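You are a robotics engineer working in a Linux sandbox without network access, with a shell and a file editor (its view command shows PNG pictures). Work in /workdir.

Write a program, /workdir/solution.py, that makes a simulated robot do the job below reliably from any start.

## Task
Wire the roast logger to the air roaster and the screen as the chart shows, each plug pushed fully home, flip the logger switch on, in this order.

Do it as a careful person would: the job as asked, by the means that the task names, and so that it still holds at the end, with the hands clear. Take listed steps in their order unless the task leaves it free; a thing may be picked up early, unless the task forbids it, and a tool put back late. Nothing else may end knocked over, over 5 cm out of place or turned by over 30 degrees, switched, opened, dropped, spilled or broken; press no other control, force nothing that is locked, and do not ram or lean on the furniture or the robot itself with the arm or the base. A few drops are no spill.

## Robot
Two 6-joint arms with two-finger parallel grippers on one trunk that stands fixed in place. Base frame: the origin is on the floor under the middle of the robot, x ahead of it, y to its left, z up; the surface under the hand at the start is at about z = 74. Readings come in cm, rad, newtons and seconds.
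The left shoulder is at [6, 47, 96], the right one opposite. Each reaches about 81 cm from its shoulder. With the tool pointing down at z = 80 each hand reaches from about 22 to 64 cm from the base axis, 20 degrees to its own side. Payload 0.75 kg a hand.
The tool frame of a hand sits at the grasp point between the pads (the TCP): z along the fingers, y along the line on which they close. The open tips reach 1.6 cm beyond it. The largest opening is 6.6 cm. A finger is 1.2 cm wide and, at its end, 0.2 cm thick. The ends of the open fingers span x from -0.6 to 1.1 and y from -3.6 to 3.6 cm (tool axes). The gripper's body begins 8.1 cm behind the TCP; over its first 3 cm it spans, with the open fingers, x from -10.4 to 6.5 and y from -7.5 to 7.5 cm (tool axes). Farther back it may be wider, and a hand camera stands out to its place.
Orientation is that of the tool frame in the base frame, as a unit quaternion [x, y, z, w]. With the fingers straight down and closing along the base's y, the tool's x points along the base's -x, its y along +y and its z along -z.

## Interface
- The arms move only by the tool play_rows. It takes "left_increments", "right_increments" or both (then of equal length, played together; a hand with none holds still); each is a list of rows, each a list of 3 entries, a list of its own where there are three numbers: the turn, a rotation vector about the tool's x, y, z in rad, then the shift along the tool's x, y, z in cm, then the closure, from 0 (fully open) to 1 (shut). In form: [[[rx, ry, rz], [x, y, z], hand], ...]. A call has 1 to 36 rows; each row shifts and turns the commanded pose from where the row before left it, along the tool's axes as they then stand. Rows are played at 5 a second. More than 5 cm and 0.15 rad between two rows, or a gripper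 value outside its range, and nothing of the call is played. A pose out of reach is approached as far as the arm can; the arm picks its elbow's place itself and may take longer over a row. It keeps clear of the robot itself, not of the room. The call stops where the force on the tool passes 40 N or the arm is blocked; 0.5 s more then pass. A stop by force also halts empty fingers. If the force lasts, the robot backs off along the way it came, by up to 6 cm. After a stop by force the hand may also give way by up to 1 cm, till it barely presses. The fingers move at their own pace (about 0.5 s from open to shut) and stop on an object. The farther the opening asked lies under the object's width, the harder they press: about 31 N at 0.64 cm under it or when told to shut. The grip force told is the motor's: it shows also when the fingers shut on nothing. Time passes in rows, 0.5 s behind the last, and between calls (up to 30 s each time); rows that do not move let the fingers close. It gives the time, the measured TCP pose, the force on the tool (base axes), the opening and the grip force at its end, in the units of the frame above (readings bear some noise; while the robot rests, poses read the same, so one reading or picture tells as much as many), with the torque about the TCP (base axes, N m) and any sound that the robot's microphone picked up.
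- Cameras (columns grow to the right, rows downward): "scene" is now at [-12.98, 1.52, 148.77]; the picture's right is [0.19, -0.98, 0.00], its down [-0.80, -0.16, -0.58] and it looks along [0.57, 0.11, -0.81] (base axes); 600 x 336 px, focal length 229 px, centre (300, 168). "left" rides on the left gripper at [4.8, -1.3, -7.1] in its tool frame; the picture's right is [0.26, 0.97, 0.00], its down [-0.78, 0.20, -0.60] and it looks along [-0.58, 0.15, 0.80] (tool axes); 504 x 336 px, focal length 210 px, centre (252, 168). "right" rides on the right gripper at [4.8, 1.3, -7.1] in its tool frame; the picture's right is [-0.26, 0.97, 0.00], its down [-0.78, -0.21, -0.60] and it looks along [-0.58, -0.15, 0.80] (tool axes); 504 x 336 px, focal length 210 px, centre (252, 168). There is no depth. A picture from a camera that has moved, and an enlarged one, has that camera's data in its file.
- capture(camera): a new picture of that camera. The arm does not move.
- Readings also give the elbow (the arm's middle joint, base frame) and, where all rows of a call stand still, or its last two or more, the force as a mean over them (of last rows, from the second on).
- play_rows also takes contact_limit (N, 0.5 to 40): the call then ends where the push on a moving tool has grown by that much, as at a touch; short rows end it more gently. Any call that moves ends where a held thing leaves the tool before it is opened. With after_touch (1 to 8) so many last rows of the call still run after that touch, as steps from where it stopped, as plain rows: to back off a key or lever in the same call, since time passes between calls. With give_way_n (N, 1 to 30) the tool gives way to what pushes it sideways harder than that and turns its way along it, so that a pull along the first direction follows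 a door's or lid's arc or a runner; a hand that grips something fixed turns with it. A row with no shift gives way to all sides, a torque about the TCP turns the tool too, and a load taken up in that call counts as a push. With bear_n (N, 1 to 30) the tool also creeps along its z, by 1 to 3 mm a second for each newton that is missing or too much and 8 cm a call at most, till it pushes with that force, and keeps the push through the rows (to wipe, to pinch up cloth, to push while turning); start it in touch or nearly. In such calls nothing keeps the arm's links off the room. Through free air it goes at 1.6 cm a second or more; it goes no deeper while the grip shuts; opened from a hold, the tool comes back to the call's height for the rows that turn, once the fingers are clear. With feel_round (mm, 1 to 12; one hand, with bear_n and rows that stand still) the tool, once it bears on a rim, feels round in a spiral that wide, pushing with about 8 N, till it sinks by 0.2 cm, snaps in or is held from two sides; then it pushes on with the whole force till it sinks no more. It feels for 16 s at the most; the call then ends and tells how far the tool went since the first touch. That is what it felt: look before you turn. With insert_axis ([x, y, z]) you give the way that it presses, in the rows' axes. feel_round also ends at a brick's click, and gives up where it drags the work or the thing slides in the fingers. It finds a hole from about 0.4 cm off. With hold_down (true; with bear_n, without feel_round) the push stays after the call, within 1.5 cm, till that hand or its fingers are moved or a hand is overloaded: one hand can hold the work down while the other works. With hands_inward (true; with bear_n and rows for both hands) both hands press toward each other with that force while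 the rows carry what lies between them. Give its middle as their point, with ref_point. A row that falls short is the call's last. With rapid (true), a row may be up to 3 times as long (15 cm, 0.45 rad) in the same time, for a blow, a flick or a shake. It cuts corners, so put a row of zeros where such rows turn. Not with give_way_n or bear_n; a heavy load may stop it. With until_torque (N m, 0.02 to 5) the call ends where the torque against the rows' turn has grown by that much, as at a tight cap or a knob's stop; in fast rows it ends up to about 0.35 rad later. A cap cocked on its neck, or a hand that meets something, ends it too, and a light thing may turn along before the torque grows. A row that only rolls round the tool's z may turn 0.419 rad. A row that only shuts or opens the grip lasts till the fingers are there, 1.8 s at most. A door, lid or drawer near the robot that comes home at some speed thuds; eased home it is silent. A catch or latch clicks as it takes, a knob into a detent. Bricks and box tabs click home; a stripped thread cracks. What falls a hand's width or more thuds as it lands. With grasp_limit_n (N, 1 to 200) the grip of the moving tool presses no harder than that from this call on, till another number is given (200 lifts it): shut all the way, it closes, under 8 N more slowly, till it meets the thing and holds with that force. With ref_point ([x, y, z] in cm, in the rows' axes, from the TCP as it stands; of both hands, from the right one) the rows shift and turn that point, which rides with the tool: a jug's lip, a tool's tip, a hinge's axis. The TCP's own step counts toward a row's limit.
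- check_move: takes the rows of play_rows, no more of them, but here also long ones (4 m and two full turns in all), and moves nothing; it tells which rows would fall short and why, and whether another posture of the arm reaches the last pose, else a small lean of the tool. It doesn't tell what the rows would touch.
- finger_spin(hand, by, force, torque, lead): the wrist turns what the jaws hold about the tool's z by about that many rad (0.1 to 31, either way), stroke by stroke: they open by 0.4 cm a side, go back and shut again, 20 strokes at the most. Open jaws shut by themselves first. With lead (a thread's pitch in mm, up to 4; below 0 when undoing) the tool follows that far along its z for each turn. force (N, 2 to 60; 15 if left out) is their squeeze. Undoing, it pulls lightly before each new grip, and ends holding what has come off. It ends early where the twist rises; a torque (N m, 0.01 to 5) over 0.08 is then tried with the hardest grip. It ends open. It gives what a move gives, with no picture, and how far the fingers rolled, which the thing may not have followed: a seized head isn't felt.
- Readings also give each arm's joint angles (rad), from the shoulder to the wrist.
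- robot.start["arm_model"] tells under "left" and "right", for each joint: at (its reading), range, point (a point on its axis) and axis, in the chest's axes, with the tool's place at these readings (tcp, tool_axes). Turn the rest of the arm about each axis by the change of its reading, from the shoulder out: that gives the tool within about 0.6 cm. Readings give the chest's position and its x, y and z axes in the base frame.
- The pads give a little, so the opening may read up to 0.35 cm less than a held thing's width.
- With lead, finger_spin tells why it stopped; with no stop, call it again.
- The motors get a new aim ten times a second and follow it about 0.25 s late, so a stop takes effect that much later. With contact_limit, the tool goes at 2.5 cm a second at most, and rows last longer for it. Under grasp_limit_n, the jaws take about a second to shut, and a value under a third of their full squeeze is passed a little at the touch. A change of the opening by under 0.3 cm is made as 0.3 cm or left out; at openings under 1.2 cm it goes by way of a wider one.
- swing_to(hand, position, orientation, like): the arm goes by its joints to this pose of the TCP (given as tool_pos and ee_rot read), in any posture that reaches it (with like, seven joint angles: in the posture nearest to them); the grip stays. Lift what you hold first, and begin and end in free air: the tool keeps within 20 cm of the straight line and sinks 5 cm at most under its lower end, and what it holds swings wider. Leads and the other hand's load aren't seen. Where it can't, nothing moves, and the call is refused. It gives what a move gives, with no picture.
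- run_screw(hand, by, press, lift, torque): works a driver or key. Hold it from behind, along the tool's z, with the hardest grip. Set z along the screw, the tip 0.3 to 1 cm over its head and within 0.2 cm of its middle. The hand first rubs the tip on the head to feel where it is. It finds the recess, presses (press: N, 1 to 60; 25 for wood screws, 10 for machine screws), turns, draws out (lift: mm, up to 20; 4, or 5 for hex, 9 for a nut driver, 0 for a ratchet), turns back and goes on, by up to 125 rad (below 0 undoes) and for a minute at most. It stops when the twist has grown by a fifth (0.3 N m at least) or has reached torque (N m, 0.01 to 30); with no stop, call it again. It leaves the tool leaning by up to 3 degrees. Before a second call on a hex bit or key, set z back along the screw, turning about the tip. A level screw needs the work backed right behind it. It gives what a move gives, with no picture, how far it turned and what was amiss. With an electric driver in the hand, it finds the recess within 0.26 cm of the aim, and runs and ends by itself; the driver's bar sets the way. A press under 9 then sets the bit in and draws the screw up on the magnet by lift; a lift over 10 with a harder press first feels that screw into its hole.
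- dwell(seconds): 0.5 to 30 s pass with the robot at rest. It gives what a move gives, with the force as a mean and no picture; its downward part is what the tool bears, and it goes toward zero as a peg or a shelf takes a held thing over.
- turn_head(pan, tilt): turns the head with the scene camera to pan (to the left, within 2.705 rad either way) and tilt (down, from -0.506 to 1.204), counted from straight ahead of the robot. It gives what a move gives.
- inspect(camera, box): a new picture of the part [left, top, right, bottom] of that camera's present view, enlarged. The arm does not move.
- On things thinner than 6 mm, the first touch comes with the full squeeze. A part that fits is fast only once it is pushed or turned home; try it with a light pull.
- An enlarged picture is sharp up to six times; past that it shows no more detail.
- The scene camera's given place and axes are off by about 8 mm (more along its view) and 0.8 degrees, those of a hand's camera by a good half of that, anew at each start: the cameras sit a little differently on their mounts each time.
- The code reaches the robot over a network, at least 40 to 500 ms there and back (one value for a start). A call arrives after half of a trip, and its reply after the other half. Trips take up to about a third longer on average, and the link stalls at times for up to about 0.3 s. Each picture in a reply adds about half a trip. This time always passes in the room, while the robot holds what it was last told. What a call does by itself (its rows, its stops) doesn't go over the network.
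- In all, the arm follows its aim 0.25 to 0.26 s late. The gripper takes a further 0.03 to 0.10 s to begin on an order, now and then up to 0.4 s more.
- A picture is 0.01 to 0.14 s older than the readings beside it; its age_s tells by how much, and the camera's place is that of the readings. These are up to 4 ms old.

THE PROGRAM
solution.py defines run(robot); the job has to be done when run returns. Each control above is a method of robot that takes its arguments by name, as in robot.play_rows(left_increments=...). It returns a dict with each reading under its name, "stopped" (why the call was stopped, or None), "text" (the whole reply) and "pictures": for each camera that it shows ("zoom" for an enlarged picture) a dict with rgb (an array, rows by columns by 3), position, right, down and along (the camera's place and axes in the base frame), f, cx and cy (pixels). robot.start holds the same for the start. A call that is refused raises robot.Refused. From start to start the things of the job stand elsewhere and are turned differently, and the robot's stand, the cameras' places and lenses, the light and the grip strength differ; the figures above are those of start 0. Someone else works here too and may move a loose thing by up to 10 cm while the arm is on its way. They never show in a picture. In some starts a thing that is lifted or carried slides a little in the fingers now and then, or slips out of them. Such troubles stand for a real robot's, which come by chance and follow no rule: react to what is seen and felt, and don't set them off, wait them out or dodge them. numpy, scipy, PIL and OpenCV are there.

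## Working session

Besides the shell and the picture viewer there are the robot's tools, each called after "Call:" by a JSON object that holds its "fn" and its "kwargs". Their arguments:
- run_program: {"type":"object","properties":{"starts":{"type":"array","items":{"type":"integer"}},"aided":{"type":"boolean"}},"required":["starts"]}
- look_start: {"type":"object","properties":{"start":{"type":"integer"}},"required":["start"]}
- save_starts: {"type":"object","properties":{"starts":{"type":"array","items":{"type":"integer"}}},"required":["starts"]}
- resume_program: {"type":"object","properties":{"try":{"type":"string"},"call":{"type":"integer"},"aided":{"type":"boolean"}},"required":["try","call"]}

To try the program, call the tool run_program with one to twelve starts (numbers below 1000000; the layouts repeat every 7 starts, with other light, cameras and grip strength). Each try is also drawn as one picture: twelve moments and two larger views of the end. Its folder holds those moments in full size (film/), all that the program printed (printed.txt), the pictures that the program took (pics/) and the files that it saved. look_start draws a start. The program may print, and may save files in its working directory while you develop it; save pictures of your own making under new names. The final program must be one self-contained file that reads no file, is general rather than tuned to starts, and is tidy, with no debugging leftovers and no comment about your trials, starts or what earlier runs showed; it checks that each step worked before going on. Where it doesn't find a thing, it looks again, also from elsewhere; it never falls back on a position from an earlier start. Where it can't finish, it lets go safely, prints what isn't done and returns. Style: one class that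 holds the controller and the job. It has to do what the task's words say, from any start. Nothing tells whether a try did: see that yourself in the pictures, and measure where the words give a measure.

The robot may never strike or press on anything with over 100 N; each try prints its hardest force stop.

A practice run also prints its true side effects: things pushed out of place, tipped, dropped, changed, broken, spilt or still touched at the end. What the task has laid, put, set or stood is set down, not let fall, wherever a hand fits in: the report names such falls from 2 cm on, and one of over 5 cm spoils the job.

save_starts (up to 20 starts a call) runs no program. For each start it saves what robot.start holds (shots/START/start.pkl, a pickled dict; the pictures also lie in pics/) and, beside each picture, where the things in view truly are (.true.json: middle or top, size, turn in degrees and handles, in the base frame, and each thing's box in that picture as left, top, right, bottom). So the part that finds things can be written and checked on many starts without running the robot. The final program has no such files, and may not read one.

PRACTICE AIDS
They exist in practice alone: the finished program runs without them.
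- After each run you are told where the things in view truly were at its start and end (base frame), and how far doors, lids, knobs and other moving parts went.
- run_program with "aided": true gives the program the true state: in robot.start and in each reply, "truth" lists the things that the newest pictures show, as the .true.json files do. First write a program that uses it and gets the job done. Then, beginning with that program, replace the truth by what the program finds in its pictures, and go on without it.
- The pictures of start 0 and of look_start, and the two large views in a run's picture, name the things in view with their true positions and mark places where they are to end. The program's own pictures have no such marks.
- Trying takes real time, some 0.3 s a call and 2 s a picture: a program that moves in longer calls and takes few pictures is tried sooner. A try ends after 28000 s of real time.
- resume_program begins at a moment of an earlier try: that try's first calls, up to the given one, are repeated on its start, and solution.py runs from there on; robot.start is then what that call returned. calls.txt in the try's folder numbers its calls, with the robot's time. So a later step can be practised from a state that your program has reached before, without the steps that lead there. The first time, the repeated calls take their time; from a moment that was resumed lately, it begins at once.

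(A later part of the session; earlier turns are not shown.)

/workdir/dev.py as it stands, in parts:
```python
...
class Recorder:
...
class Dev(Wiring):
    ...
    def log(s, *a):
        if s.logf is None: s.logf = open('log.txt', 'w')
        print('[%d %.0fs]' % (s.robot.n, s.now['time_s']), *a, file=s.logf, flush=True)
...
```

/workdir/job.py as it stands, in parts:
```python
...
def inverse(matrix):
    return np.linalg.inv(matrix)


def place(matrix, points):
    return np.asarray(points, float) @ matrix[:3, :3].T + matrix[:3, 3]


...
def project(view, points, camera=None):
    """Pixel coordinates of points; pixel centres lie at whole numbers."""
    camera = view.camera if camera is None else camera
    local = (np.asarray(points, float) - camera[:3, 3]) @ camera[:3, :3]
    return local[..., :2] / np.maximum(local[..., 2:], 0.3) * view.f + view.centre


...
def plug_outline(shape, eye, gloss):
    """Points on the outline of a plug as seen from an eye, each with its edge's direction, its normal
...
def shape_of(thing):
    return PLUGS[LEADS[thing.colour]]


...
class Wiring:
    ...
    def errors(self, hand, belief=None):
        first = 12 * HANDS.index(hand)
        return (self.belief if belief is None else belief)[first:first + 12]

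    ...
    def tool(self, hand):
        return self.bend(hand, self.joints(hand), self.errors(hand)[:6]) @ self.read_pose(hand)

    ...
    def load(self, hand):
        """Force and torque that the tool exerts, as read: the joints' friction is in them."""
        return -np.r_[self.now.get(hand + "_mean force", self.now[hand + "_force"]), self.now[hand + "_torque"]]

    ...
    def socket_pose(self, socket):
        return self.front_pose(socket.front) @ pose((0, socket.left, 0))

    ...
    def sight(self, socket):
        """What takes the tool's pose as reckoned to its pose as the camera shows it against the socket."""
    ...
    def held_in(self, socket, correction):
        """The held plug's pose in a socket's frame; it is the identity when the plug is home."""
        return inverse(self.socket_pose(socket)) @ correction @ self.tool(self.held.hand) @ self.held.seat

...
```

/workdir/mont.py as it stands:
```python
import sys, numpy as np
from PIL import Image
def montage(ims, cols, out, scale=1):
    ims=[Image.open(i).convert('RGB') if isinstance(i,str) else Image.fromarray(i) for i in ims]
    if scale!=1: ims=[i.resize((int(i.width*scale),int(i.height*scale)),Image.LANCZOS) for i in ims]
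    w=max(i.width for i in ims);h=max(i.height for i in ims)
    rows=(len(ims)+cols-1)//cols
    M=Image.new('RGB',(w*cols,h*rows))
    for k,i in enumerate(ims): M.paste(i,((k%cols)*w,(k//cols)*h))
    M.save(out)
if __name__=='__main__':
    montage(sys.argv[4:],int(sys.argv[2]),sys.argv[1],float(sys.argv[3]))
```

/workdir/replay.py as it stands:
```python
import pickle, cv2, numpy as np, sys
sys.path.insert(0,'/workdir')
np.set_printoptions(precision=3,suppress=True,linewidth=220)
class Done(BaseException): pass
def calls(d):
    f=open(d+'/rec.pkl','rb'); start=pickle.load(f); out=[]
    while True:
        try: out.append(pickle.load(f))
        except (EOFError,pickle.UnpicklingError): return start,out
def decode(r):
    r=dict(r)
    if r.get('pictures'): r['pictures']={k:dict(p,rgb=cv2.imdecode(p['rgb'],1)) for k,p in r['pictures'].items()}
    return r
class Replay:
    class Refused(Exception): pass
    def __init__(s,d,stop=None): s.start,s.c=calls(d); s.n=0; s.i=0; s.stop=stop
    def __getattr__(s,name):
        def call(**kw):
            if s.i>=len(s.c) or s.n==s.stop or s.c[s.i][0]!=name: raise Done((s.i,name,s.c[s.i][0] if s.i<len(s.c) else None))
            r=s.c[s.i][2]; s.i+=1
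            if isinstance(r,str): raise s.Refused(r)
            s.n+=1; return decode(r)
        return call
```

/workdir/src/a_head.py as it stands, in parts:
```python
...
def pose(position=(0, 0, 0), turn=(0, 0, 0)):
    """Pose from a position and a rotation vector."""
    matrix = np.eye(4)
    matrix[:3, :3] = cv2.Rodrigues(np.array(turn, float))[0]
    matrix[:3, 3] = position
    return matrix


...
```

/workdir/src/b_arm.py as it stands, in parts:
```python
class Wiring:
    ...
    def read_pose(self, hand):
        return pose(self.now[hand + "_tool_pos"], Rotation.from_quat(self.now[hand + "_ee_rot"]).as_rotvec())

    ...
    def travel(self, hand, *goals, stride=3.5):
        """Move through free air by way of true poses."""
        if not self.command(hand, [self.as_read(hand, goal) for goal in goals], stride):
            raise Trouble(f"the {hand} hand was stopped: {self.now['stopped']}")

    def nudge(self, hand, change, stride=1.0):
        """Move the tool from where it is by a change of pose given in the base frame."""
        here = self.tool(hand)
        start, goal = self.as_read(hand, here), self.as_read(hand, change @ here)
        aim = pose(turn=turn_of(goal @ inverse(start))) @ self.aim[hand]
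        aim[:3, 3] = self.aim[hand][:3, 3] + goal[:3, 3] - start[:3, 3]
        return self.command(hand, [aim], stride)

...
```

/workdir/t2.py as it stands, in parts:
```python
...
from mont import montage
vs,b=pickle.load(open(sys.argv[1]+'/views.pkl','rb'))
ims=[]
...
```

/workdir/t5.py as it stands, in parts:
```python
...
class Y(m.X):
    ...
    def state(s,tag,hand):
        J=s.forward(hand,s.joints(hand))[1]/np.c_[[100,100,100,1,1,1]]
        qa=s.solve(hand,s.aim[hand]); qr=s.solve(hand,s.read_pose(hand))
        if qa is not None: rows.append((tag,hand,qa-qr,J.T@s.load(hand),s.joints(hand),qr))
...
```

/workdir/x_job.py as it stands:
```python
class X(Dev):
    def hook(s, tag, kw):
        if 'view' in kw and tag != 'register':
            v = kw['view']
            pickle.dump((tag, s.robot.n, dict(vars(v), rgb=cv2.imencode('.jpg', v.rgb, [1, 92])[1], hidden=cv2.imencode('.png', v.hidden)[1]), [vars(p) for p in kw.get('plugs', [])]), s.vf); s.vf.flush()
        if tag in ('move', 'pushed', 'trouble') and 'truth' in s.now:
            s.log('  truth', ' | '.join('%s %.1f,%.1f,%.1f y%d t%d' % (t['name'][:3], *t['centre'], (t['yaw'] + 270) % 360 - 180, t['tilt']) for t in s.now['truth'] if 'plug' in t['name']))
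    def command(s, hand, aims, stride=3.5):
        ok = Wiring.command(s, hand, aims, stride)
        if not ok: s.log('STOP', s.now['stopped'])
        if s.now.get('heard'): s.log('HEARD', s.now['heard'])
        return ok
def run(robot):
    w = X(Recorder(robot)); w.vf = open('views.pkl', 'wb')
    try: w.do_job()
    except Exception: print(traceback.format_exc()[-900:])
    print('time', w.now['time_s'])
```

```bash
cd /workdir && cat > lg.sh <<'E'
#!/bin/bash
# usage: lg.sh run pattern
grep -E "$2" /workdir/runs/$1/log.txt | cut -c1-${3:-230}
E
chmod +x lg.sh; ./lg.sh 014_start16 'move|pushed|trouble|STOP|pass |shut' | head -70; echo; ./lg.sh 014_start14 'move|pushed|trouble|STOP|pass |shut' | head -50
```

```text
[50 83s] move colour=yellow p=[50.47  -0.821 74.73 ] yaw=0.199 to=-8.739 hand=right ease=0.164
[58 106s] shut width=2.38
[76 137s] pushed gap=1.917 heard=
[94 171s] pushed gap=0.228 heard=snap
[100 181s] move colour=yellow p=[48.484  8.986 74.788] yaw=0.203 to=28.767 hand=left ease=0.277
[108 203s] shut width=2.38
[129 239s] pushed gap=0.112 heard=snap
[135 249s] move colour=red p=[50.676 15.512 74.612] yaw=0.086 to=1.261 hand=left ease=0.113
[143 270s] shut width=2.38
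[161 302s] pushed gap=1.676 heard=
[179 338s] pushed gap=0.23 heard=snap
[185 349s] move colour=red p=[49.952 25.627 74.637] yaw=0.176 to=23.767 hand=left ease=0.298
[193 370s] shut width=2.38
[214 407s] pushed gap=0.115 heard=snap
[220 416s] move colour=green p=[47.671 34.458 74.604] yaw=0.379 to=-3.739 hand=left ease=-1.0
[221 416s] pass hand=left spot=[38.147 -1.    74.643] yaw=0.0
[229 438s] shut width=2.38
[241 459s] move colour=green p=[38.745 -1.757 74.71 ] yaw=-0.673 to=-3.739 hand=right ease=0.126
[249 481s] shut width=2.38
[268 518s] STOP stopped in row 4 (right hand): the force on the tool passed its limit at 40 N (the readings are from after the stop); the commanded pose is now the measured one
[270 520s] pushed gap=0.323 heard=snap
[276 530s] move colour=green p=[41.958 40.792 74.683] yaw=1.315 to=33.767 hand=left ease=0.21
[284 552s] shut width=2.38
[302 583s] pushed gap=1.939 heard=
[322 620s] pushed gap=0.071 heard=snap
[358 688s] move colour=black p=[ 47.642 -15.592  74.793] yaw=-0.018 to=6.261 hand=left ease=-1.0
[359 688s] pass hand=right spot=[38.147 -1.    74.683] yaw=0.0
[367 706s] shut width=1.3
[409 786s] move colour=black p=[46.073 -5.826 74.717] yaw=-0.583 to=6.261 hand=left ease=0.122
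[411 791s] trouble what=the black plug is not where it was seen
[447 862s] move colour=black p=[38.282 -1.366 74.917] yaw=0.122 to=18.767 hand=left ease=0.243
[455 878s] shut width=1.3
[476 916s] pushed gap=0.232 heard=snap
[512 985s] move colour=black p=[47.651 -2.571 74.723] yaw=-0.544 to=6.261 hand=left ease=0.194
[514 990s] trouble what=the black plug is not where it was seen
[550 1061s] move colour=black p=[47.652 -2.562 74.71 ] yaw=-0.542 to=6.261 hand=left ease=0.194
[552 1066s] trouble what=the black plug is not where it was seen
[588 1136s] move colour=black p=[47.631 -2.542 74.718] yaw=-0.544 to=6.261 hand=left ease=0.195
[590 1140s] trouble what=the black plug is not where it was seen
[626 1211s] move colour=black p=[47.609 -2.538 74.732] yaw=-0.54 to=6.261 hand=left ease=0.196
[628 1216s] trouble what=the black plug is not where it was seen
[664 1286s] move colour=black p=[47.665 -2.541 74.701] yaw=-0.541 to=6.261 hand=left ease=0.194
[666 1291s] trouble what=the black plug is not where it was seen
[702 1361s] move colour=black p=[47.678 -2.57  74.672] yaw=-0.542 to=6.261 hand=left ease=0.192
[704 1366s] trouble what=the black plug is not where it was seen

[50 81s] move colour=yellow p=[50.457 -2.432 75.192] yaw=0.083 to=-9.25 hand=right ease=0.194
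[58 103s] shut width=2.4
[77 138s] STOP stopped in row 7 (right hand): the arm was blocked; the commanded pose is now the measured one
[79 140s] pushed gap=0.37 heard=snap
[85 150s] move colour=red p=[51.008 26.847 75.196] yaw=-0.272 to=23.254 hand=left ease=0.114
[93 171s] shut width=2.4
[114 206s] pushed gap=0.098 heard=snap
[120 215s] move colour=yellow p=[49.688  7.498 75.191] yaw=0.077 to=28.254 hand=left ease=0.302
[128 237s] shut width=2.4
[149 274s] STOP stopped in row 5 (left hand): the force on the tool passed its limit at 40 N (the readings are from after the stop); the commanded pose is now the measured one
[151 276s] pushed gap=0.592 heard=
[156 286s] shut width=2.41
[164 302s] STOP stopped in row 1 (left hand): the held thing left the tool; the commanded pose is now the measured one
[165 303s] trouble what=the yellow plug slipped out of the fingers
[171 311s] move colour=red p=[48.328 17.236 75.2  ] yaw=-0.268 to=0.75 hand=left ease=0.078
[179 332s] shut width=2.4
[200 372s] pushed gap=0.204 heard=snap
[206 382s] move colour=green p=[32.694 24.319 75.182] yaw=-1.129 to=-4.25 hand=left ease=-1.0
[207 382s] pass hand=left spot=[36.113 -1.    75.095] yaw=0.0
[215 404s] shut width=2.4
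[227 424s] move colour=green p=[36.471 -1.929 75.183] yaw=-0.725 to=-4.25 hand=right ease=0.163
[235 446s] shut width=2.4
[254 482s] STOP stopped in row 5 (right hand): the arm was blocked; the commanded pose is now the measured one
[256 484s] pushed gap=0.229 heard=snap
[262 494s] move colour=green p=[44.752 37.169 75.181] yaw=1.082 to=33.254 hand=left ease=0.259
[270 514s] shut width=2.4
[290 549s] pushed gap=0.025 heard=snap
[296 557s] move colour=black p=[ 21.016 -24.788  75.142] yaw=1.569 to=18.255 hand=left ease=-1.0
[297 557s] pass hand=right spot=[37.113 -1.    75.135] yaw=0.0
[299 569s] trouble what=the black plug is not where it was seen
[305 579s] move colour=black p=[ 21.006 -32.523  75.066] yaw=1.555 to=5.749 hand=left ease=-1.0
[306 579s] pass hand=right spot=[37.113 -1.    75.135] yaw=0.0
[308 590s] trouble what=the black plug is not where it was seen
[314 600s] move colour=black p=[ 21.014 -24.788  75.142] yaw=1.572 to=18.255 hand=left ease=-1.0
[315 600s] pass hand=right spot=[37.113 -1.    75.135] yaw=0.0
[317 611s] trouble what=the black plug is not where it was seen
[323 621s] move colour=black p=[ 20.922 -37.863  75.105] yaw=1.555 to=5.749 hand=left ease=-1.0
[324 621s] pass hand=right spot=[37.113 -1.    75.135] yaw=0.0
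[326 631s] trouble what=the black plug is not where it was seen
[332 642s] move colour=black p=[ 21.005 -32.689  75.084] yaw=1.555 to=18.255 hand=left ease=-1.0
[333 642s] pass hand=right spot=[37.113 -1.    75.135] yaw=0.0
[335 653s] trouble what=the black plug is not where it was seen
[341 664s] move colour=black p=[ 20.966 -35.542  75.066] yaw=1.554 to=5.749 hand=left ease=-1.0
[342 664s] pass hand=right spot=[37.113 -1.    75.135] yaw=0.0
[344 674s] trouble what=the black plug is not where it was seen
[350 684s] move colour=black p=[ 21.006 -32.44   75.068] yaw=1.555 to=5.749 hand=left ease=-1.0
[351 684s] pass hand=right spot=[37.113 -1.    75.135] yaw=0.0
[353 695s] trouble what=the black plug is not where it was seen
[359 706s] move colour=black p=[ 21.005 -32.739  75.085] yaw=1.554 to=18.255 hand=left ease=-1.0
[360 706s] pass hand=right spot=[37.113 -1.    75.135] yaw=0.0
```

View /workdir/runs/014_start16/film.png

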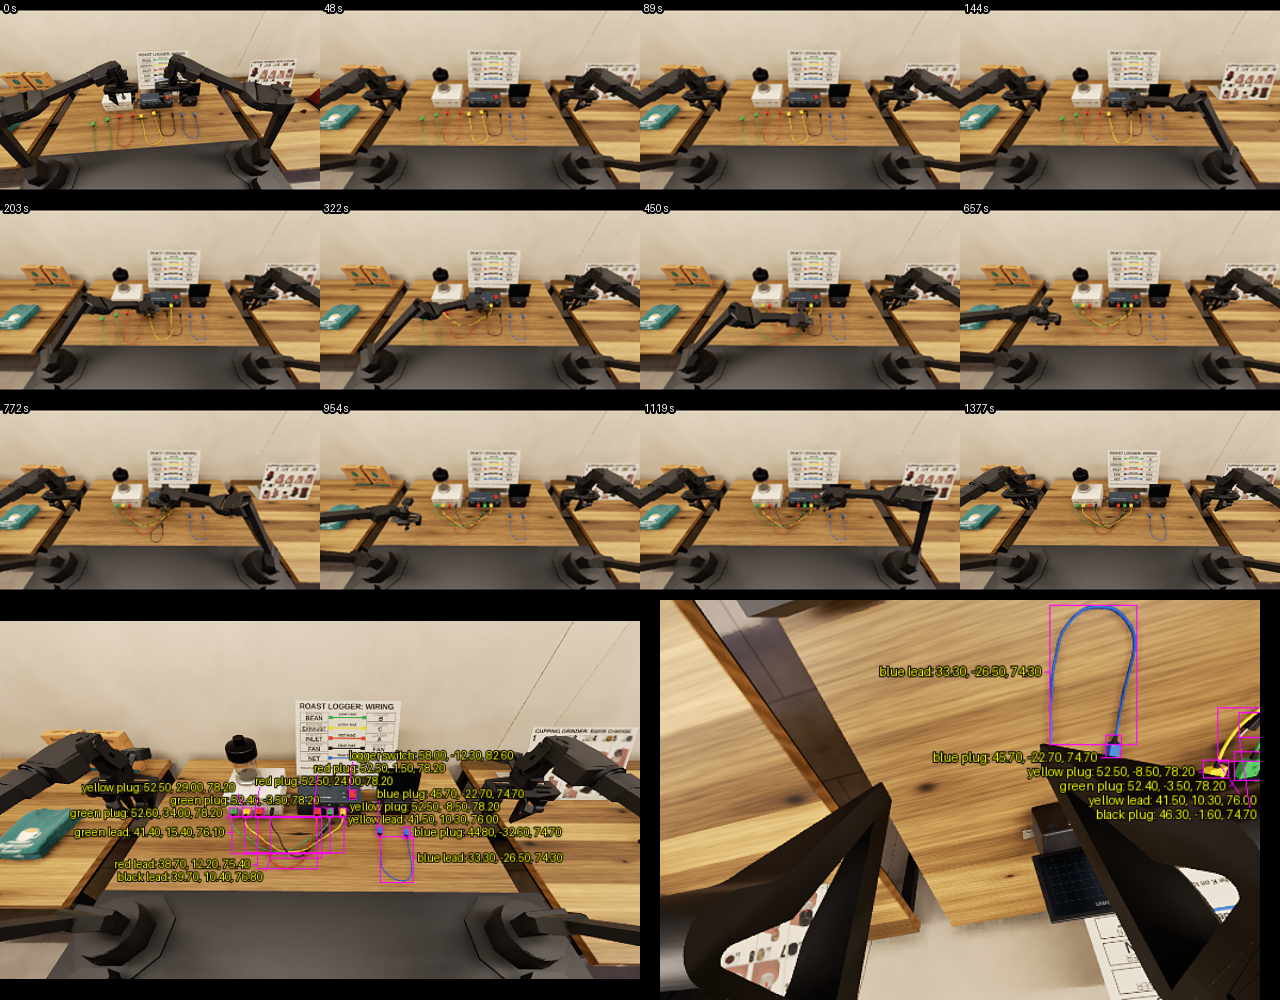

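```bash
cd /workdir && awk -F'[][ ]' '$2>=50 && $2<=130' runs/014_start16/log.txt | grep -vE 'register|truth|survey' | cut -c1-170
```

```text
[50 83s] move colour=yellow p=[50.47  -0.821 74.73 ] yaw=0.199 to=-8.739 hand=right ease=0.164
[52 95s] hover 
[54 99s] near share=1.0 p=[50.269 -0.827 74.707]
[56 102s] near share=0.985 p=[50.372 -0.871 74.589]
[57 104s] miss d=[ 0.092  0.138 -0.14 ]
[58 106s] shut width=2.38
[60 108s] hold share=1.0 d=[0.059 0.188 0.016] r=[ 0.005 -0.013 -0.001]
[62 112s] hold share=1.0 d=[-0.08   0.03   0.039] r=[0.002 0.01  0.002]
[62 112s] line gap=2.5 tip=[-4.49  -0.073  0.043] r=[0.003 0.009 0.001] fix=[0.008 0.    0.015]
[64 115s] hold share=1.0 d=[-0.01   0.002  0.007] r=[ 0.003 -0.004  0.001]
[64 115s] line gap=1.5 tip=[-2.448  0.315  0.044] r=[0.004 0.007 0.003] fix=[ 0.006 -0.006  0.016]
[66 118s] hold share=1.0 d=[-0.03   0.008  0.013] r=[-0.004  0.005 -0.001]
[66 118s] line gap=0.8 tip=[-1.584 -0.096 -0.094] r=[ 0.004  0.004 -0.007] fix=[ 0.013 -0.013 -0.002]
[68 121s] hold share=1.0 d=[-0.022  0.007  0.009] r=[-0.002  0.004  0.   ]
[68 121s] line gap=0.3 tip=[-0.877  0.002 -0.11 ] r=[-0.004  0.002 -0.005] fix=[-0.004  0.007 -0.003]
[70 124s] hold share=1.0 d=[-0.015  0.004  0.007] r=[-0.     0.002 -0.   ]
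[70 124s] line gap=-0.4 tip=[-0.232  0.077 -0.055] r=[-0.007  0.003  0.006] fix=[0.003 0.019 0.012]
[72 130s] press hand=right force=6 load=[10.99  5.37 -2.47 -0.05 -0.01  0.04] heard=
[72 130s] depth p=[-1.744  0.337 -0.224]
[73 132s] press hand=right force=10 load=[16.38  6.21 -2.68  0.06 -0.05  0.16] heard=
[73 132s] depth p=[-1.722  0.341 -0.233]
[74 134s] press hand=right force=14 load=[23.61 10.39 -0.99 -0.16 -0.2   0.02] heard=
[74 134s] depth p=[-1.726  0.35  -0.227]
[76 137s] hold share=1.0 d=[-0.002 -0.004  0.001] r=[ 0.001  0.    -0.002]
[76 137s] pushed gap=1.917 heard=
[78 140s] hold share=1.0 d=[ 0.009 -0.002 -0.003] r=[-0.001 -0.002 -0.   ]
[78 140s] line gap=2.5 tip=[-4.108 -0.12  -1.06 ] r=[-0.009  0.023 -0.002] fix=[0.012 0.008 0.013]
[80 144s] hold share=0.95 d=[ 0.035 -0.011 -0.014] r=[ 0.004 -0.009 -0.   ]
[80 144s] line gap=1.5 tip=[-2.925 -0.002 -0.032] r=[-0.001 -0.006  0.003] fix=[ 0.01  -0.015  0.002]
[82 147s] hold share=1.0 d=[-0.024  0.004  0.008] r=[-0.002  0.01  -0.002]
[82 147s] line gap=0.8 tip=[-1.349  0.305  1.185] r=[ 0.016 -0.01   0.002] fix=[0.003 0.011 0.009]
[84 150s] hold share=1.0 d=[-0.018  0.005  0.008] r=[-0.001  0.001  0.   ]
[84 150s] line gap=0.3 tip=[-0.836  0.181  0.506] r=[ 0.004  0.003 -0.004] fix=[-0.006  0.013 -0.004]
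[86 153s] hold share=1.0 d=[-0.007  0.002  0.003] r=[0.001 0.    0.   ]
[86 153s] line gap=-0.4 tip=[-0.379 -0.043  0.241] r=[ 0.003 -0.001 -0.007] fix=[-0.009  0.005 -0.011]
[88 159s] press hand=right force=6 load=[10.52  4.97  0.11 -0.04 -0.06 -0.02] heard=
[88 159s] depth p=[-1.267  0.07   0.198]
[89 161s] press hand=right force=10 load=[ 8.13 -0.13  2.1  -0.01 -0.35  0.05] heard=
[89 161s] depth p=[-0.942  0.034  0.165]
[90 163s] press hand=right force=14 load=[14.26  1.84  1.11  0.15 -0.5   0.08] heard=
[90 163s] depth p=[-0.56   0.049  0.191]
[91 166s] press hand=right force=18 load=[21.79  4.69  2.22  0.05 -0.42  0.03] heard=
[91 166s] depth p=[-0.446  0.045  0.165]
[92 168s] HEARD snap
[92 168s] press hand=right force=22 load=[19.26 -2.77 -0.9   0.31 -0.41  0.14] heard=snap
[94 171s] hold share=0.975 d=[-0.016  0.001 -0.023] r=[-0.001  0.009 -0.   ]
[94 171s] pushed gap=0.228 heard=snap
[100 181s] move colour=yellow p=[48.484  8.986 74.788] yaw=0.203 to=28.767 hand=left ease=0.277
[102 191s] hover 
[104 195s] near share=0.881 p=[48.279  8.794 74.785]
[106 198s] near share=0.862 p=[48.247  8.787 74.718]
[107 201s] miss d=[-0.013 -0.087 -0.033]
[108 203s] shut width=2.38
[110 205s] hold share=0.925 d=[ 0.226 -0.136 -0.022] r=[-0.012 -0.025  0.011]
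[112 209s] hold share=0.971 d=[ 0.07   0.001 -0.058] r=[-0.009 -0.003 -0.004]
[112 209s] line gap=2.5 tip=[-4.435 -0.234  0.144] r=[-0.016  0.001  0.006] fix=[0.034 0.03  0.06 ]
[114 212s] hold share=0.949 d=[-0.006 -0.008 -0.011] r=[ 0.001  0.007 -0.001]
[114 212s] line gap=1.5 tip=[-2.439 -0.1   -0.08 ] r=[ 0.001  0.005 -0.004] fix=[0.037 0.004 0.051]
[116 215s] hold share=0.944 d=[-0.048 -0.02   0.016] r=[-0.003  0.009 -0.002]
[116 215s] line gap=0.8 tip=[-1.597 -0.11  -0.04 ] r=[-0.     0.012 -0.003] fix=[ 0.03  -0.018  0.062]
[118 218s] hold share=0.943 d=[ 0.036  0.019 -0.017] r=[-0.004 -0.01  -0.   ]
[118 218s] line gap=0.3 tip=[-0.67  -0.055  0.003] r=[-0.005 -0.001 -0.003] fix=[ 0.033 -0.027  0.053]
[120 221s] hold share=0.976 d=[ 0.052  0.016 -0.017] r=[-0.003 -0.015 -0.002]
[120 221s] line gap=-0.4 tip=[-0.298  0.02  -0.069] r=[-0.007 -0.01  -0.004] fix=[ 0.029 -0.036  0.047]
[122 226s] press hand=left force=6 load=[13.02 -2.64 -5.87  0.03  0.16 -0.11] heard=
[122 226s] depth p=[-1.565 -0.04  -0.04 ]
[123 228s] press hand=left force=10 load=[ 8.94 -0.97  3.22 -0.07 -0.36 -0.02] heard=
[123 228s] depth p=[-1.197 -0.035  0.135]
[124 230s] press hand=left force=14 load=[13.19 -0.67  2.78  0.14 -0.25  0.11] heard=
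[124 230s] depth p=[-0.81  -0.011  0.196]
[125 232s] press hand=left force=18 load=[18.29 -1.07  1.75  0.04 -0.49 -0.13] heard=
[125 232s] depth p=[-0.62  -0.033  0.19 ]
[126 234s] press hand=left force=22 load=[22.06 -0.99  3.1  -0.06 -0.42 -0.01] heard=
[126 234s] depth p=[-0.309 -0.022  0.185]
[127 236s] HEARD snap
[127 236s] press hand=left force=26 load=[29.54 -1.92  1.36  0.22 -0.1   0.07] heard=snap
[129 239s] hold share=0.976 d=[-0.021  0.013 -0.058] r=[ 0.003  0.032 -0.001]
[129 239s] pushed gap=0.112 heard=snap
```

```bash
cd /workdir && awk -F'[][ ]' '$2>=128 && $2<=166' runs/014_start14/log.txt | grep -vE 'register|survey|hold' | cut -c1-200; cat > vw.py <<'E'
import pickle, numpy as np, cv2, sys
from job import *
from mont import montage
def views(run):
    f=open('/workdir/runs/'+run+'/views.pkl','rb'); out=[]
    while True:
        try: tag,n,v,ps=pickle.load(f)
        except (EOFError,pickle.UnpicklingError): return out
        v=Record(**v); v.tag=tag; v.n=n; v.plugs=[Record(**p) for p in ps]; out.append(v)
def dec(v):
    if v.rgb.ndim<3: v.rgb=cv2.imdecode(v.rgb,1); v.hidden=cv2.imdecode(v.hidden,0)
    return v
def draw(v,plugs=None):
    dec(v); im=np.clip((v.rgb/255.)**0.75*265,0,255).astype(np.uint8)
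    for p in v.plugs if plugs is None else plugs:
        pts=plug_outline(shape_of(p),place(inverse(p.pose),v.camera[:3,3]),0.05)[0]
        for q in project(v,place(p.pose,pts)): cv2.circle(im,tuple(np.round(q).astype(int)),1 if v.name!='scene' else 0,(255,0,255),-1)
    cv2.putText(im,'%s %d'%(v.tag,v.n),(5,25),0,0.7,(0,255,255),2); return im
if __name__=='__main__':
    ims=[]
    for a in sys.argv[3:]:
        run,ns=a.split(':'); vs=views(run)
        for n in ns.split(','): ims.append(draw(min(vs,key=lambda v:abs(v.n-int(n)))))
    montage(ims,int(sys.argv[1]),'/workdir/v/a.png',float(sys.argv[2]))
E
python3 vw.py 3 1 014_start16:70,76,88,94,155,161,296,302 014_start14:151
```

```text
[128 237s] shut width=2.4
[132 243s] line gap=2.5 tip=[-4.434 -0.252 -0.118] r=[-0.001  0.018  0.007] fix=[-0.028  0.003 -0.027]
[134 246s] line gap=1.5 tip=[-2.457 -0.03  -0.016] r=[ 0.001  0.007 -0.008] fix=[-0.01   0.037 -0.005]
[136 249s] line gap=0.8 tip=[-1.451  0.075 -0.046] r=[-0.001 -0.002  0.002] fix=[-0.033  0.028 -0.03 ]
[138 252s] line gap=0.3 tip=[-0.839 -0.124  0.03 ] r=[-0.01  -0.005  0.003] fix=[0. 0. 0.]
[140 255s] line gap=-0.4 tip=[-0.331  0.046 -0.009] r=[-0.001 -0.003  0.004] fix=[-0.003  0.038 -0.006]
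[142 260s] press hand=left force=6 load=[11.78 -2.29 -3.6  -0.06  0.05 -0.08] heard=
[142 260s] depth p=[-1.569 -0.089 -0.054]
[143 262s] press hand=left force=10 load=[14.55 -2.13 -2.59 -0.13 -0.04 -0.03] heard=
[143 262s] depth p=[-1.52  -0.098 -0.03 ]
[144 264s] press hand=left force=14 load=[15.03 -2.24  4.11  0.05 -0.31 -0.02] heard=
[144 264s] depth p=[-1.128 -0.098  0.153]
[145 266s] press hand=left force=18 load=[18.21 -1.24  2.53 -0.04 -0.16  0.05] heard=
[145 266s] depth p=[-0.808 -0.132  0.239]
[146 268s] press hand=left force=22 load=[27.05 -2.77 -1.42 -0.16 -0.17  0.06] heard=
[146 268s] depth p=[-0.696 -0.122  0.243]
[147 270s] press hand=left force=26 load=[29.71 -1.4  -0.63 -0.17 -0.4  -0.05] heard=
[147 270s] depth p=[-0.665 -0.145  0.236]
[148 272s] press hand=left force=30 load=[34.84 -2.82 -0.46  0.14 -0.28  0.08] heard=
[148 272s] depth p=[-0.572 -0.182  0.215]
[149 274s] STOP stopped in row 5 (left hand): the force on the tool passed its limit at 40 N (the readings are from after the stop); the commanded pose is now the measured one
[149 274s] press hand=left force=34 load=[38.45 -2.75  0.6   0.1   0.12  0.02] heard=
[151 276s] pushed gap=0.592 heard=
[151 276s]   truth gre 43.9,37.7,74.6 y-34 t90 | gre 31.5,26.2,74.6 y-64 t90 | yel 52.1,29.0,78.3 y0 t88 | yel 52.4,-8.5,78.2 y0 t90 | red 52.5,24.0,78.2 y0 t90 | red 46.4,18.3,74.6 y-15 t90 | bla 37.
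[156 286s] shut width=2.41
[157 288s] press hand=left force=6 load=[13.73 -3.63 -3.03  0.12  0.01 -0.02] heard=
[157 288s] depth p=[-0.585 -0.087  0.199]
[158 290s] press hand=left force=10 load=[16.64 -2.62 -2.91  0.12 -0.15  0.01] heard=
[158 290s] depth p=[-0.555 -0.063  0.179]
[159 292s] press hand=left force=14 load=[20.9  -3.73 -0.45 -0.02 -0.43 -0.18] heard=
[159 292s] depth p=[-0.538 -0.068  0.194]
[160 294s] press hand=left force=18 load=[22.4  -1.94 -1.55  0.02 -0.28  0.05] heard=
[160 294s] depth p=[-0.508 -0.083  0.194]
[161 296s] press hand=left force=22 load=[25.68 -1.56 -1.3  -0.09 -0.26 -0.  ] heard=
[161 296s] depth p=[-0.408 -0.092  0.196]
[162 298s] press hand=left force=26 load=[26.62 -1.82  1.31 -0.16 -0.59 -0.16] heard=
[162 298s] depth p=[-0.062 -0.09   0.309]
[163 300s] press hand=left force=30 load=[28.18 -1.64  3.67 -0.   -0.31  0.01] heard=
[163 300s] depth p=[ 0.584 -0.109  0.628]
[164 302s] STOP stopped in row 1 (left hand): the held thing left the tool; the commanded pose is now the measured one
[164 302s] press hand=left force=34 load=[ 0.8   0.4  -3.6   0.05  0.08  0.02] heard=
[165 303s] trouble what=the yellow plug slipped out of the fingers
[165 303s]   truth gre 43.9,37.7,74.6 y-34 t90 | gre 31.5,26.2,74.6 y-64 t90 | yel 52.2,28.9,78.2 y1 t90 | yel 52.4,-8.5,78.2 y0 t90 | red 52.5,24.0,78.2 y-1 t90 | red 46.4,18.3,74.6 y-15 t90 | bla 37
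```

View /workdir/v/a.png

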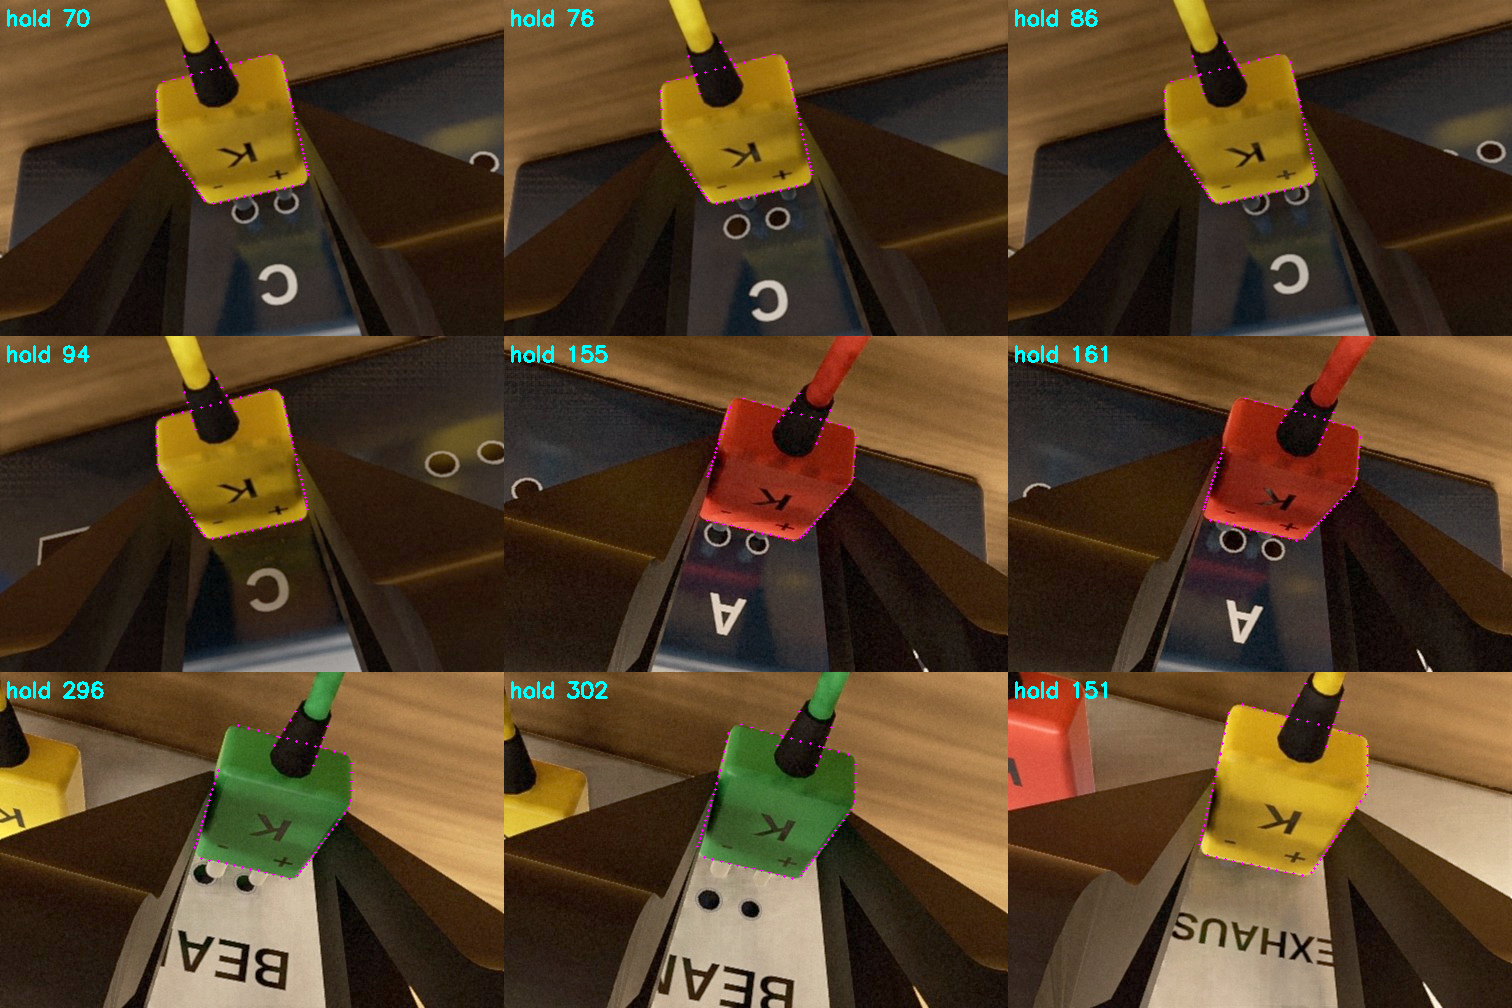

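```bash
cd /workdir && cat > mkstate.py <<'E'
"""usage: mkstate.py run N  -> state.py (the controller's state after call N of that try)"""
import sys,os,importlib.util,zlib,base64
from replay import *
def load(run):
    spec=importlib.util.spec_from_file_location('m','/workdir/runs/%s/solution.py'%run); m=importlib.util.module_from_spec(spec); spec.loader.exec_module(m); return m
def state_at(run,n,hook=None):
    m=load(run); os.makedirs('/tmp/rp',exist_ok=True); os.chdir('/tmp/rp'); m.Recorder=lambda r:r
    keep=[]; oi=m.X.__init__
    def ini(s,r): oi(s,r); keep.append(s)
    m.X.__init__=ini; m.X.hook=hook or (lambda s,t,k:None); m.X.log=lambda s,*a:None
    try: m.run(Replay('/workdir/runs/'+run,n))
    except Done as e: pass
    os.chdir('/workdir'); return keep[0]
if __name__=='__main__':
    w=state_at(sys.argv[1],int(sys.argv[2])); print('calls',w.robot.n,'time',w.now['time_s'])
    d={k:v for k,v in vars(w).items() if k not in('robot','logf','vf','now')}
    open('/workdir/state.py','w').write('STATE = %r\nSTATE_N = %d\n'%(base64.b64encode(zlib.compress(pickle.dumps(d))),w.robot.n))
E
cat >> dev.py <<'E'
def resumed(cls, robot):
    import zlib, base64
    w = cls.__new__(cls); vars(w).update(pickle.loads(zlib.decompress(base64.b64decode(STATE))))
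    w.robot = Recorder(robot); w.robot.n = STATE_N; w.now = robot.start; w.vf = open('views.pkl', 'wb'); return w
E
cat > build.sh <<'E'
#!/bin/bash
# usage: build.sh files...
cd /workdir; cat src/[a-y]_*.py > job.py; cat job.py dev.py "$@" > solution.py; python3 -m py_compile solution.py
E
sed -n '/^class X/,/^def run/p' x_job.py | head -n -1 > x_cls.py
time python3 mkstate.py 014_start14 140; ls -la state.py; sed -n 139,142p runs/014_start14/calls.txt
cat > x_a.py <<'E'
def run(robot):
    w = resumed(X, robot); hand = w.held.hand
    so = min(w.sockets, key=lambda s: np.linalg.norm(w.socket_pose(s)[:3, 3] - w.tool(hand)[:3, 3]))
    S = w.socket_pose(so)
    with np.printoptions(precision=2, suppress=True):
        print(w.errors(hand), w.now[hand + '_gripper_force'])
        ax = w.tool(hand)[:3, :3].T @ S[:3, 0]
        for f in (15, 25, 30):
            t = w.now['time_s']
            w.now = w.robot.play_rows(**{hand + '_increments': [[[0, 0, 0], [0, 0, 0], 1.0]] * 5}, bear_n=f, feel_round=3, insert_axis=ax.tolist())
            print(f, w.now['time_s'] - t, w.held_in(so, np.eye(4))[:3, 3], w.load(hand), w.now['text'][w.now['text'].find('head pan') + 30:][:400])
            if w.now.get('heard'): break
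        print([t for t in w.now['truth'] if 'yellow plug' in t['name']][0])
E
./build.sh state.py x_cls.py x_a.py
```

```text
calls 140 time 255.0
-rw-r--r-- 1 agent agent 2230562 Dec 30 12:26 state.py
139 255.0 s play_rows
140 255.5 s inspect
141 258.1 s play_rows
142 259.8 s play_rows
real	0m17.233s
user	0m15.977s
sys	0m1.437s
```

Call:
{"fn": "resume_program", "kwargs": {"try": "014_start14", "call": 140, "aided": true}}

```text
start 14: the program ran to its end; ended at 273 s after 2 calls; force stops 0; side effects: log yellow lead a is still touched; picture: runs/015_start14/film.png
truly, at the start (base frame, cm): green lead middle [28.8, 42.0, 74.3]; green plug middle [43.9, 37.7, 74.6], turned -124.0 degrees; green plug middle [38.3, 29.5, 74.6], turned -124.0 degrees; yellow lead middle [33.4, 1.8, 74.3]; yellow plug middle [47.8, 8.1, 74.6], turned -85.0 degrees; yellow plug middle [48.7, -1.9, 74.6], turned -85.0 degrees; red lead middle [33.2, 22.8, 74.3]; red plug middle [49.0, 28.0, 74.6], turned -105.0 degrees; red plug middle [46.4, 18.3, 74.6], turned -105.0 degrees; black lead middle [30.0, -14.2, 74.3]; black plug middle [37.9, -4.8, 74.7], turned -64.0 degrees; black plug middle [42.2, -13.8, 74.7], turned -64.0 degrees; blue lead middle [34.3, -31.0, 74.3]; blue plug middle [47.2, -30.0, 74.7], turned -108.0 degrees; blue plug middle [44.1, -39.5, 74.7], turned -108.0 degrees; logger switch middle [58.0, -12.3, 82.6], turned to 8.0 degrees (shut 8.0, open -8.0)
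truly, at the end (base frame, cm): green lead middle [27.9, 42.8, 74.3]; green plug middle [43.9, 37.7, 74.6], turned -124.0 degrees; green plug middle [31.5, 26.2, 74.6], turned -154.0 degrees; yellow lead middle [41.3, 10.1, 76.0]; yellow plug middle [52.5, 28.9, 78.2], turned -88.0 degrees; yellow plug middle [52.4, -8.5, 78.2], turned -90.0 degrees; red lead middle [35.3, 20.3, 74.9]; red plug middle [52.5, 24.0, 78.2], turned -91.0 degrees; red plug middle [46.4, 18.3, 74.6], turned -105.0 degrees; black lead middle [30.0, -14.2, 74.3]; black plug middle [37.9, -4.8, 74.7], turned -64.0 degrees; black plug middle [42.2, -13.8, 74.7], turned -64.0 degrees; blue lead middle [34.3, -31.0, 74.3]; blue plug middle [47.2, -30.0, 74.7], turned -108.0 degrees; blue plug middle [44.1, -39.5, 74.7], turned -108.0 degrees; logger switch middle [58.0, -12.3, 82.6], turned to 8.0 degrees (shut 8.0, open -8.0)
truly, parts that move: logger switch turns from 8 (shut) to -8 (open) degrees: 8 at the start, 8 to 8 on the way, 8 at the end
[ 0.01 -0.   -0.    0.01 -0.05  0.04 -0.22  0.3   0.1  -0.   -0.    0.01] 27.1
15 4.5 [-0.83 -0.14 -0.07] [14.6  -4.21 -4.47  0.3  -0.05  0.17] 
stops so far: 1
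stopped in row 5 (left hand): it sank and bears again, or is held from two sides; the commanded pose is now the measured one
25 13.100000000000023 [-0.13 -0.12 -0.01] [18.05 -6.3  -5.22  0.23  0.08  0.21] 
heard: snap
stops so far: 1
stopped in row 5 (left hand): it sank and bears again, or is held from two sides; the commanded pose is now the measured one
{'name': 'yellow plug', 'centre': [52.5, 28.9, 78.2], 'size': [2.5, 1.3, 5.9], 'yaw': -88.0, 'tilt': 90, 'foot_top_z': [77.5, 78.9]}
```

```bash
cd /workdir && python3 mkstate.py 014_start16 64 && cat > x_a.py <<'E'
def run(robot):
    w = resumed(X, robot); hand = w.held.hand
    so = min(w.sockets, key=lambda s: np.linalg.norm(w.socket_pose(s)[:3, 3] - w.tool(hand)[:3, 3]))
    S = w.socket_pose(so); I = np.eye(4)
    def feel(f, r):
        ax = w.tool(hand)[:3, :3].T @ S[:3, 0]; t = w.now['time_s']; p0 = w.held_in(so, I)[:3, 3]
        w.now = w.robot.play_rows(**{hand + '_increments': [[[0, 0, 0], [0, 0, 0], 1.0]] * 5}, bear_n=f, feel_round=r, insert_axis=ax.tolist())
        w.aim[hand] = w.read_pose(hand)
        print(f, r, '%.0fs' % (w.now['time_s'] - t), p0, w.held_in(so, I)[:3, 3], w.load(hand)[:3], w.now.get('heard'), str(w.now['stopped'])[30:130].replace('the commanded pose is now the measured one', ''))
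    with np.printoptions(precision=2, suppress=True):
        for k, off in enumerate(((0, 0), (0.25, 0), (-0.25, 0), (0, 0.25), (0, -0.25), (0, 0))):
            if k:
                w.travel(hand, S @ pose((-7, 0, 0.5)) @ inverse(w.held.seat), S @ pose((-5, 0, 0)) @ inverse(w.held.seat), stride=1.0)
            for gap in (2.5, 1.5, 0.9, 0.45)[0 if k else 1:]:
                w.nudge(hand, S @ pose((-1.5 - gap, *off)) @ inverse(S @ w.held_in(so, I)), 0.5)
            feel(9 if k < 5 else 25, 4)
            if w.now.get('heard'): break
        print(w.held_in(so, w.sight(so))[:3, 3])
E
./build.sh state.py x_cls.py x_a.py
```

```text
calls 64 time 115.4
```

Call:
{"fn": "resume_program", "kwargs": {"try": "014_start16", "call": 64, "aided": true}}

```text
start 16: the program ran to its end; ended at 177 s after 17 calls; force stops 0; side effects: log yellow lead b is still touched; picture: runs/016_start16/film.png
truly, at the start (base frame, cm): green lead middle [30.2, 33.6, 74.3]; green plug middle [42.4, 43.5, 74.6], turned -70.0 degrees; green plug middle [45.9, 34.1, 74.6], turned -70.0 degrees; yellow lead middle [33.3, 1.0, 74.3]; yellow plug middle [46.9, 8.9, 74.6], turned -78.0 degrees; yellow plug middle [48.9, -0.9, 74.6], turned -78.0 degrees; red lead middle [33.7, 19.4, 74.3]; red plug middle [48.1, 25.5, 74.6], turned -86.0 degrees; red plug middle [48.9, 15.6, 74.6], turned -86.0 degrees; black lead middle [35.2, -10.2, 74.3]; black plug middle [46.4, -5.4, 74.7], turned -91.0 degrees; black plug middle [46.2, -15.4, 74.7], turned -91.0 degrees; blue lead middle [33.3, -26.5, 74.3]; blue plug middle [45.7, -22.7, 74.7], turned -95.0 degrees; blue plug middle [44.8, -32.6, 74.7], turned -95.0 degrees; logger switch middle [58.0, -12.3, 82.6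], turned to 8.0 degrees (shut 8.0, open -8.0)
truly, at the end (base frame, cm): green lead middle [30.2, 33.6, 74.3]; green plug middle [42.4, 43.5, 74.6], turned -70.0 degrees; green plug middle [45.9, 34.1, 74.6], turned -70.0 degrees; yellow lead middle [35.4, -2.0, 75.1]; yellow plug middle [46.9, 8.9, 74.6], turned -78.0 degrees; yellow plug middle [52.5, -8.5, 78.2], turned -89.0 degrees; red lead middle [33.7, 19.4, 74.3]; red plug middle [48.1, 25.5, 74.6], turned -86.0 degrees; red plug middle [48.9, 15.6, 74.6], turned -86.0 degrees; black lead middle [35.2, -10.2, 74.3]; black plug middle [46.4, -5.4, 74.7], turned -91.0 degrees; black plug middle [46.2, -15.4, 74.7], turned -91.0 degrees; blue lead middle [33.3, -26.5, 74.3]; blue plug middle [45.7, -22.7, 74.7], turned -95.0 degrees; blue plug middle [44.8, -32.6, 74.7], turned -95.0 degrees; logger switch middle [58.0, -12.3, 82.6], turned to 8.0 degrees (shut 8.0, open -8.0)
truly, parts that move: logger switch turns from 8 (shut) to -8 (open) degrees: 8 at the start, 8 to 8 on the way, 8 at the end
9 4 7s [-1.89  0.01  0.06] [-0.85  0.07  0.04] [14.77  9.56 -4.39] None  it sank and bears again, or is held from two sides; 
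9 4 8s [-1.9   0.16  0.05] [-0.76  0.09  0.03] [15.09  9.67 -3.27] None  it sank and bears again, or is held from two sides; 
9 4 14s [-1.99 -0.22  0.08] [-0.05  0.07 -0.01] [15.32  6.82 -5.09] snap  it sank and bears again, or is held from two sides; 
[-0.22  0.06  0.2 ]
```

```bash
cd /workdir && python3 vw.py 3 1.1 014_start16:327,373,378,411,481,514 014_start14:295,296,225
```

```text
(no output)
```

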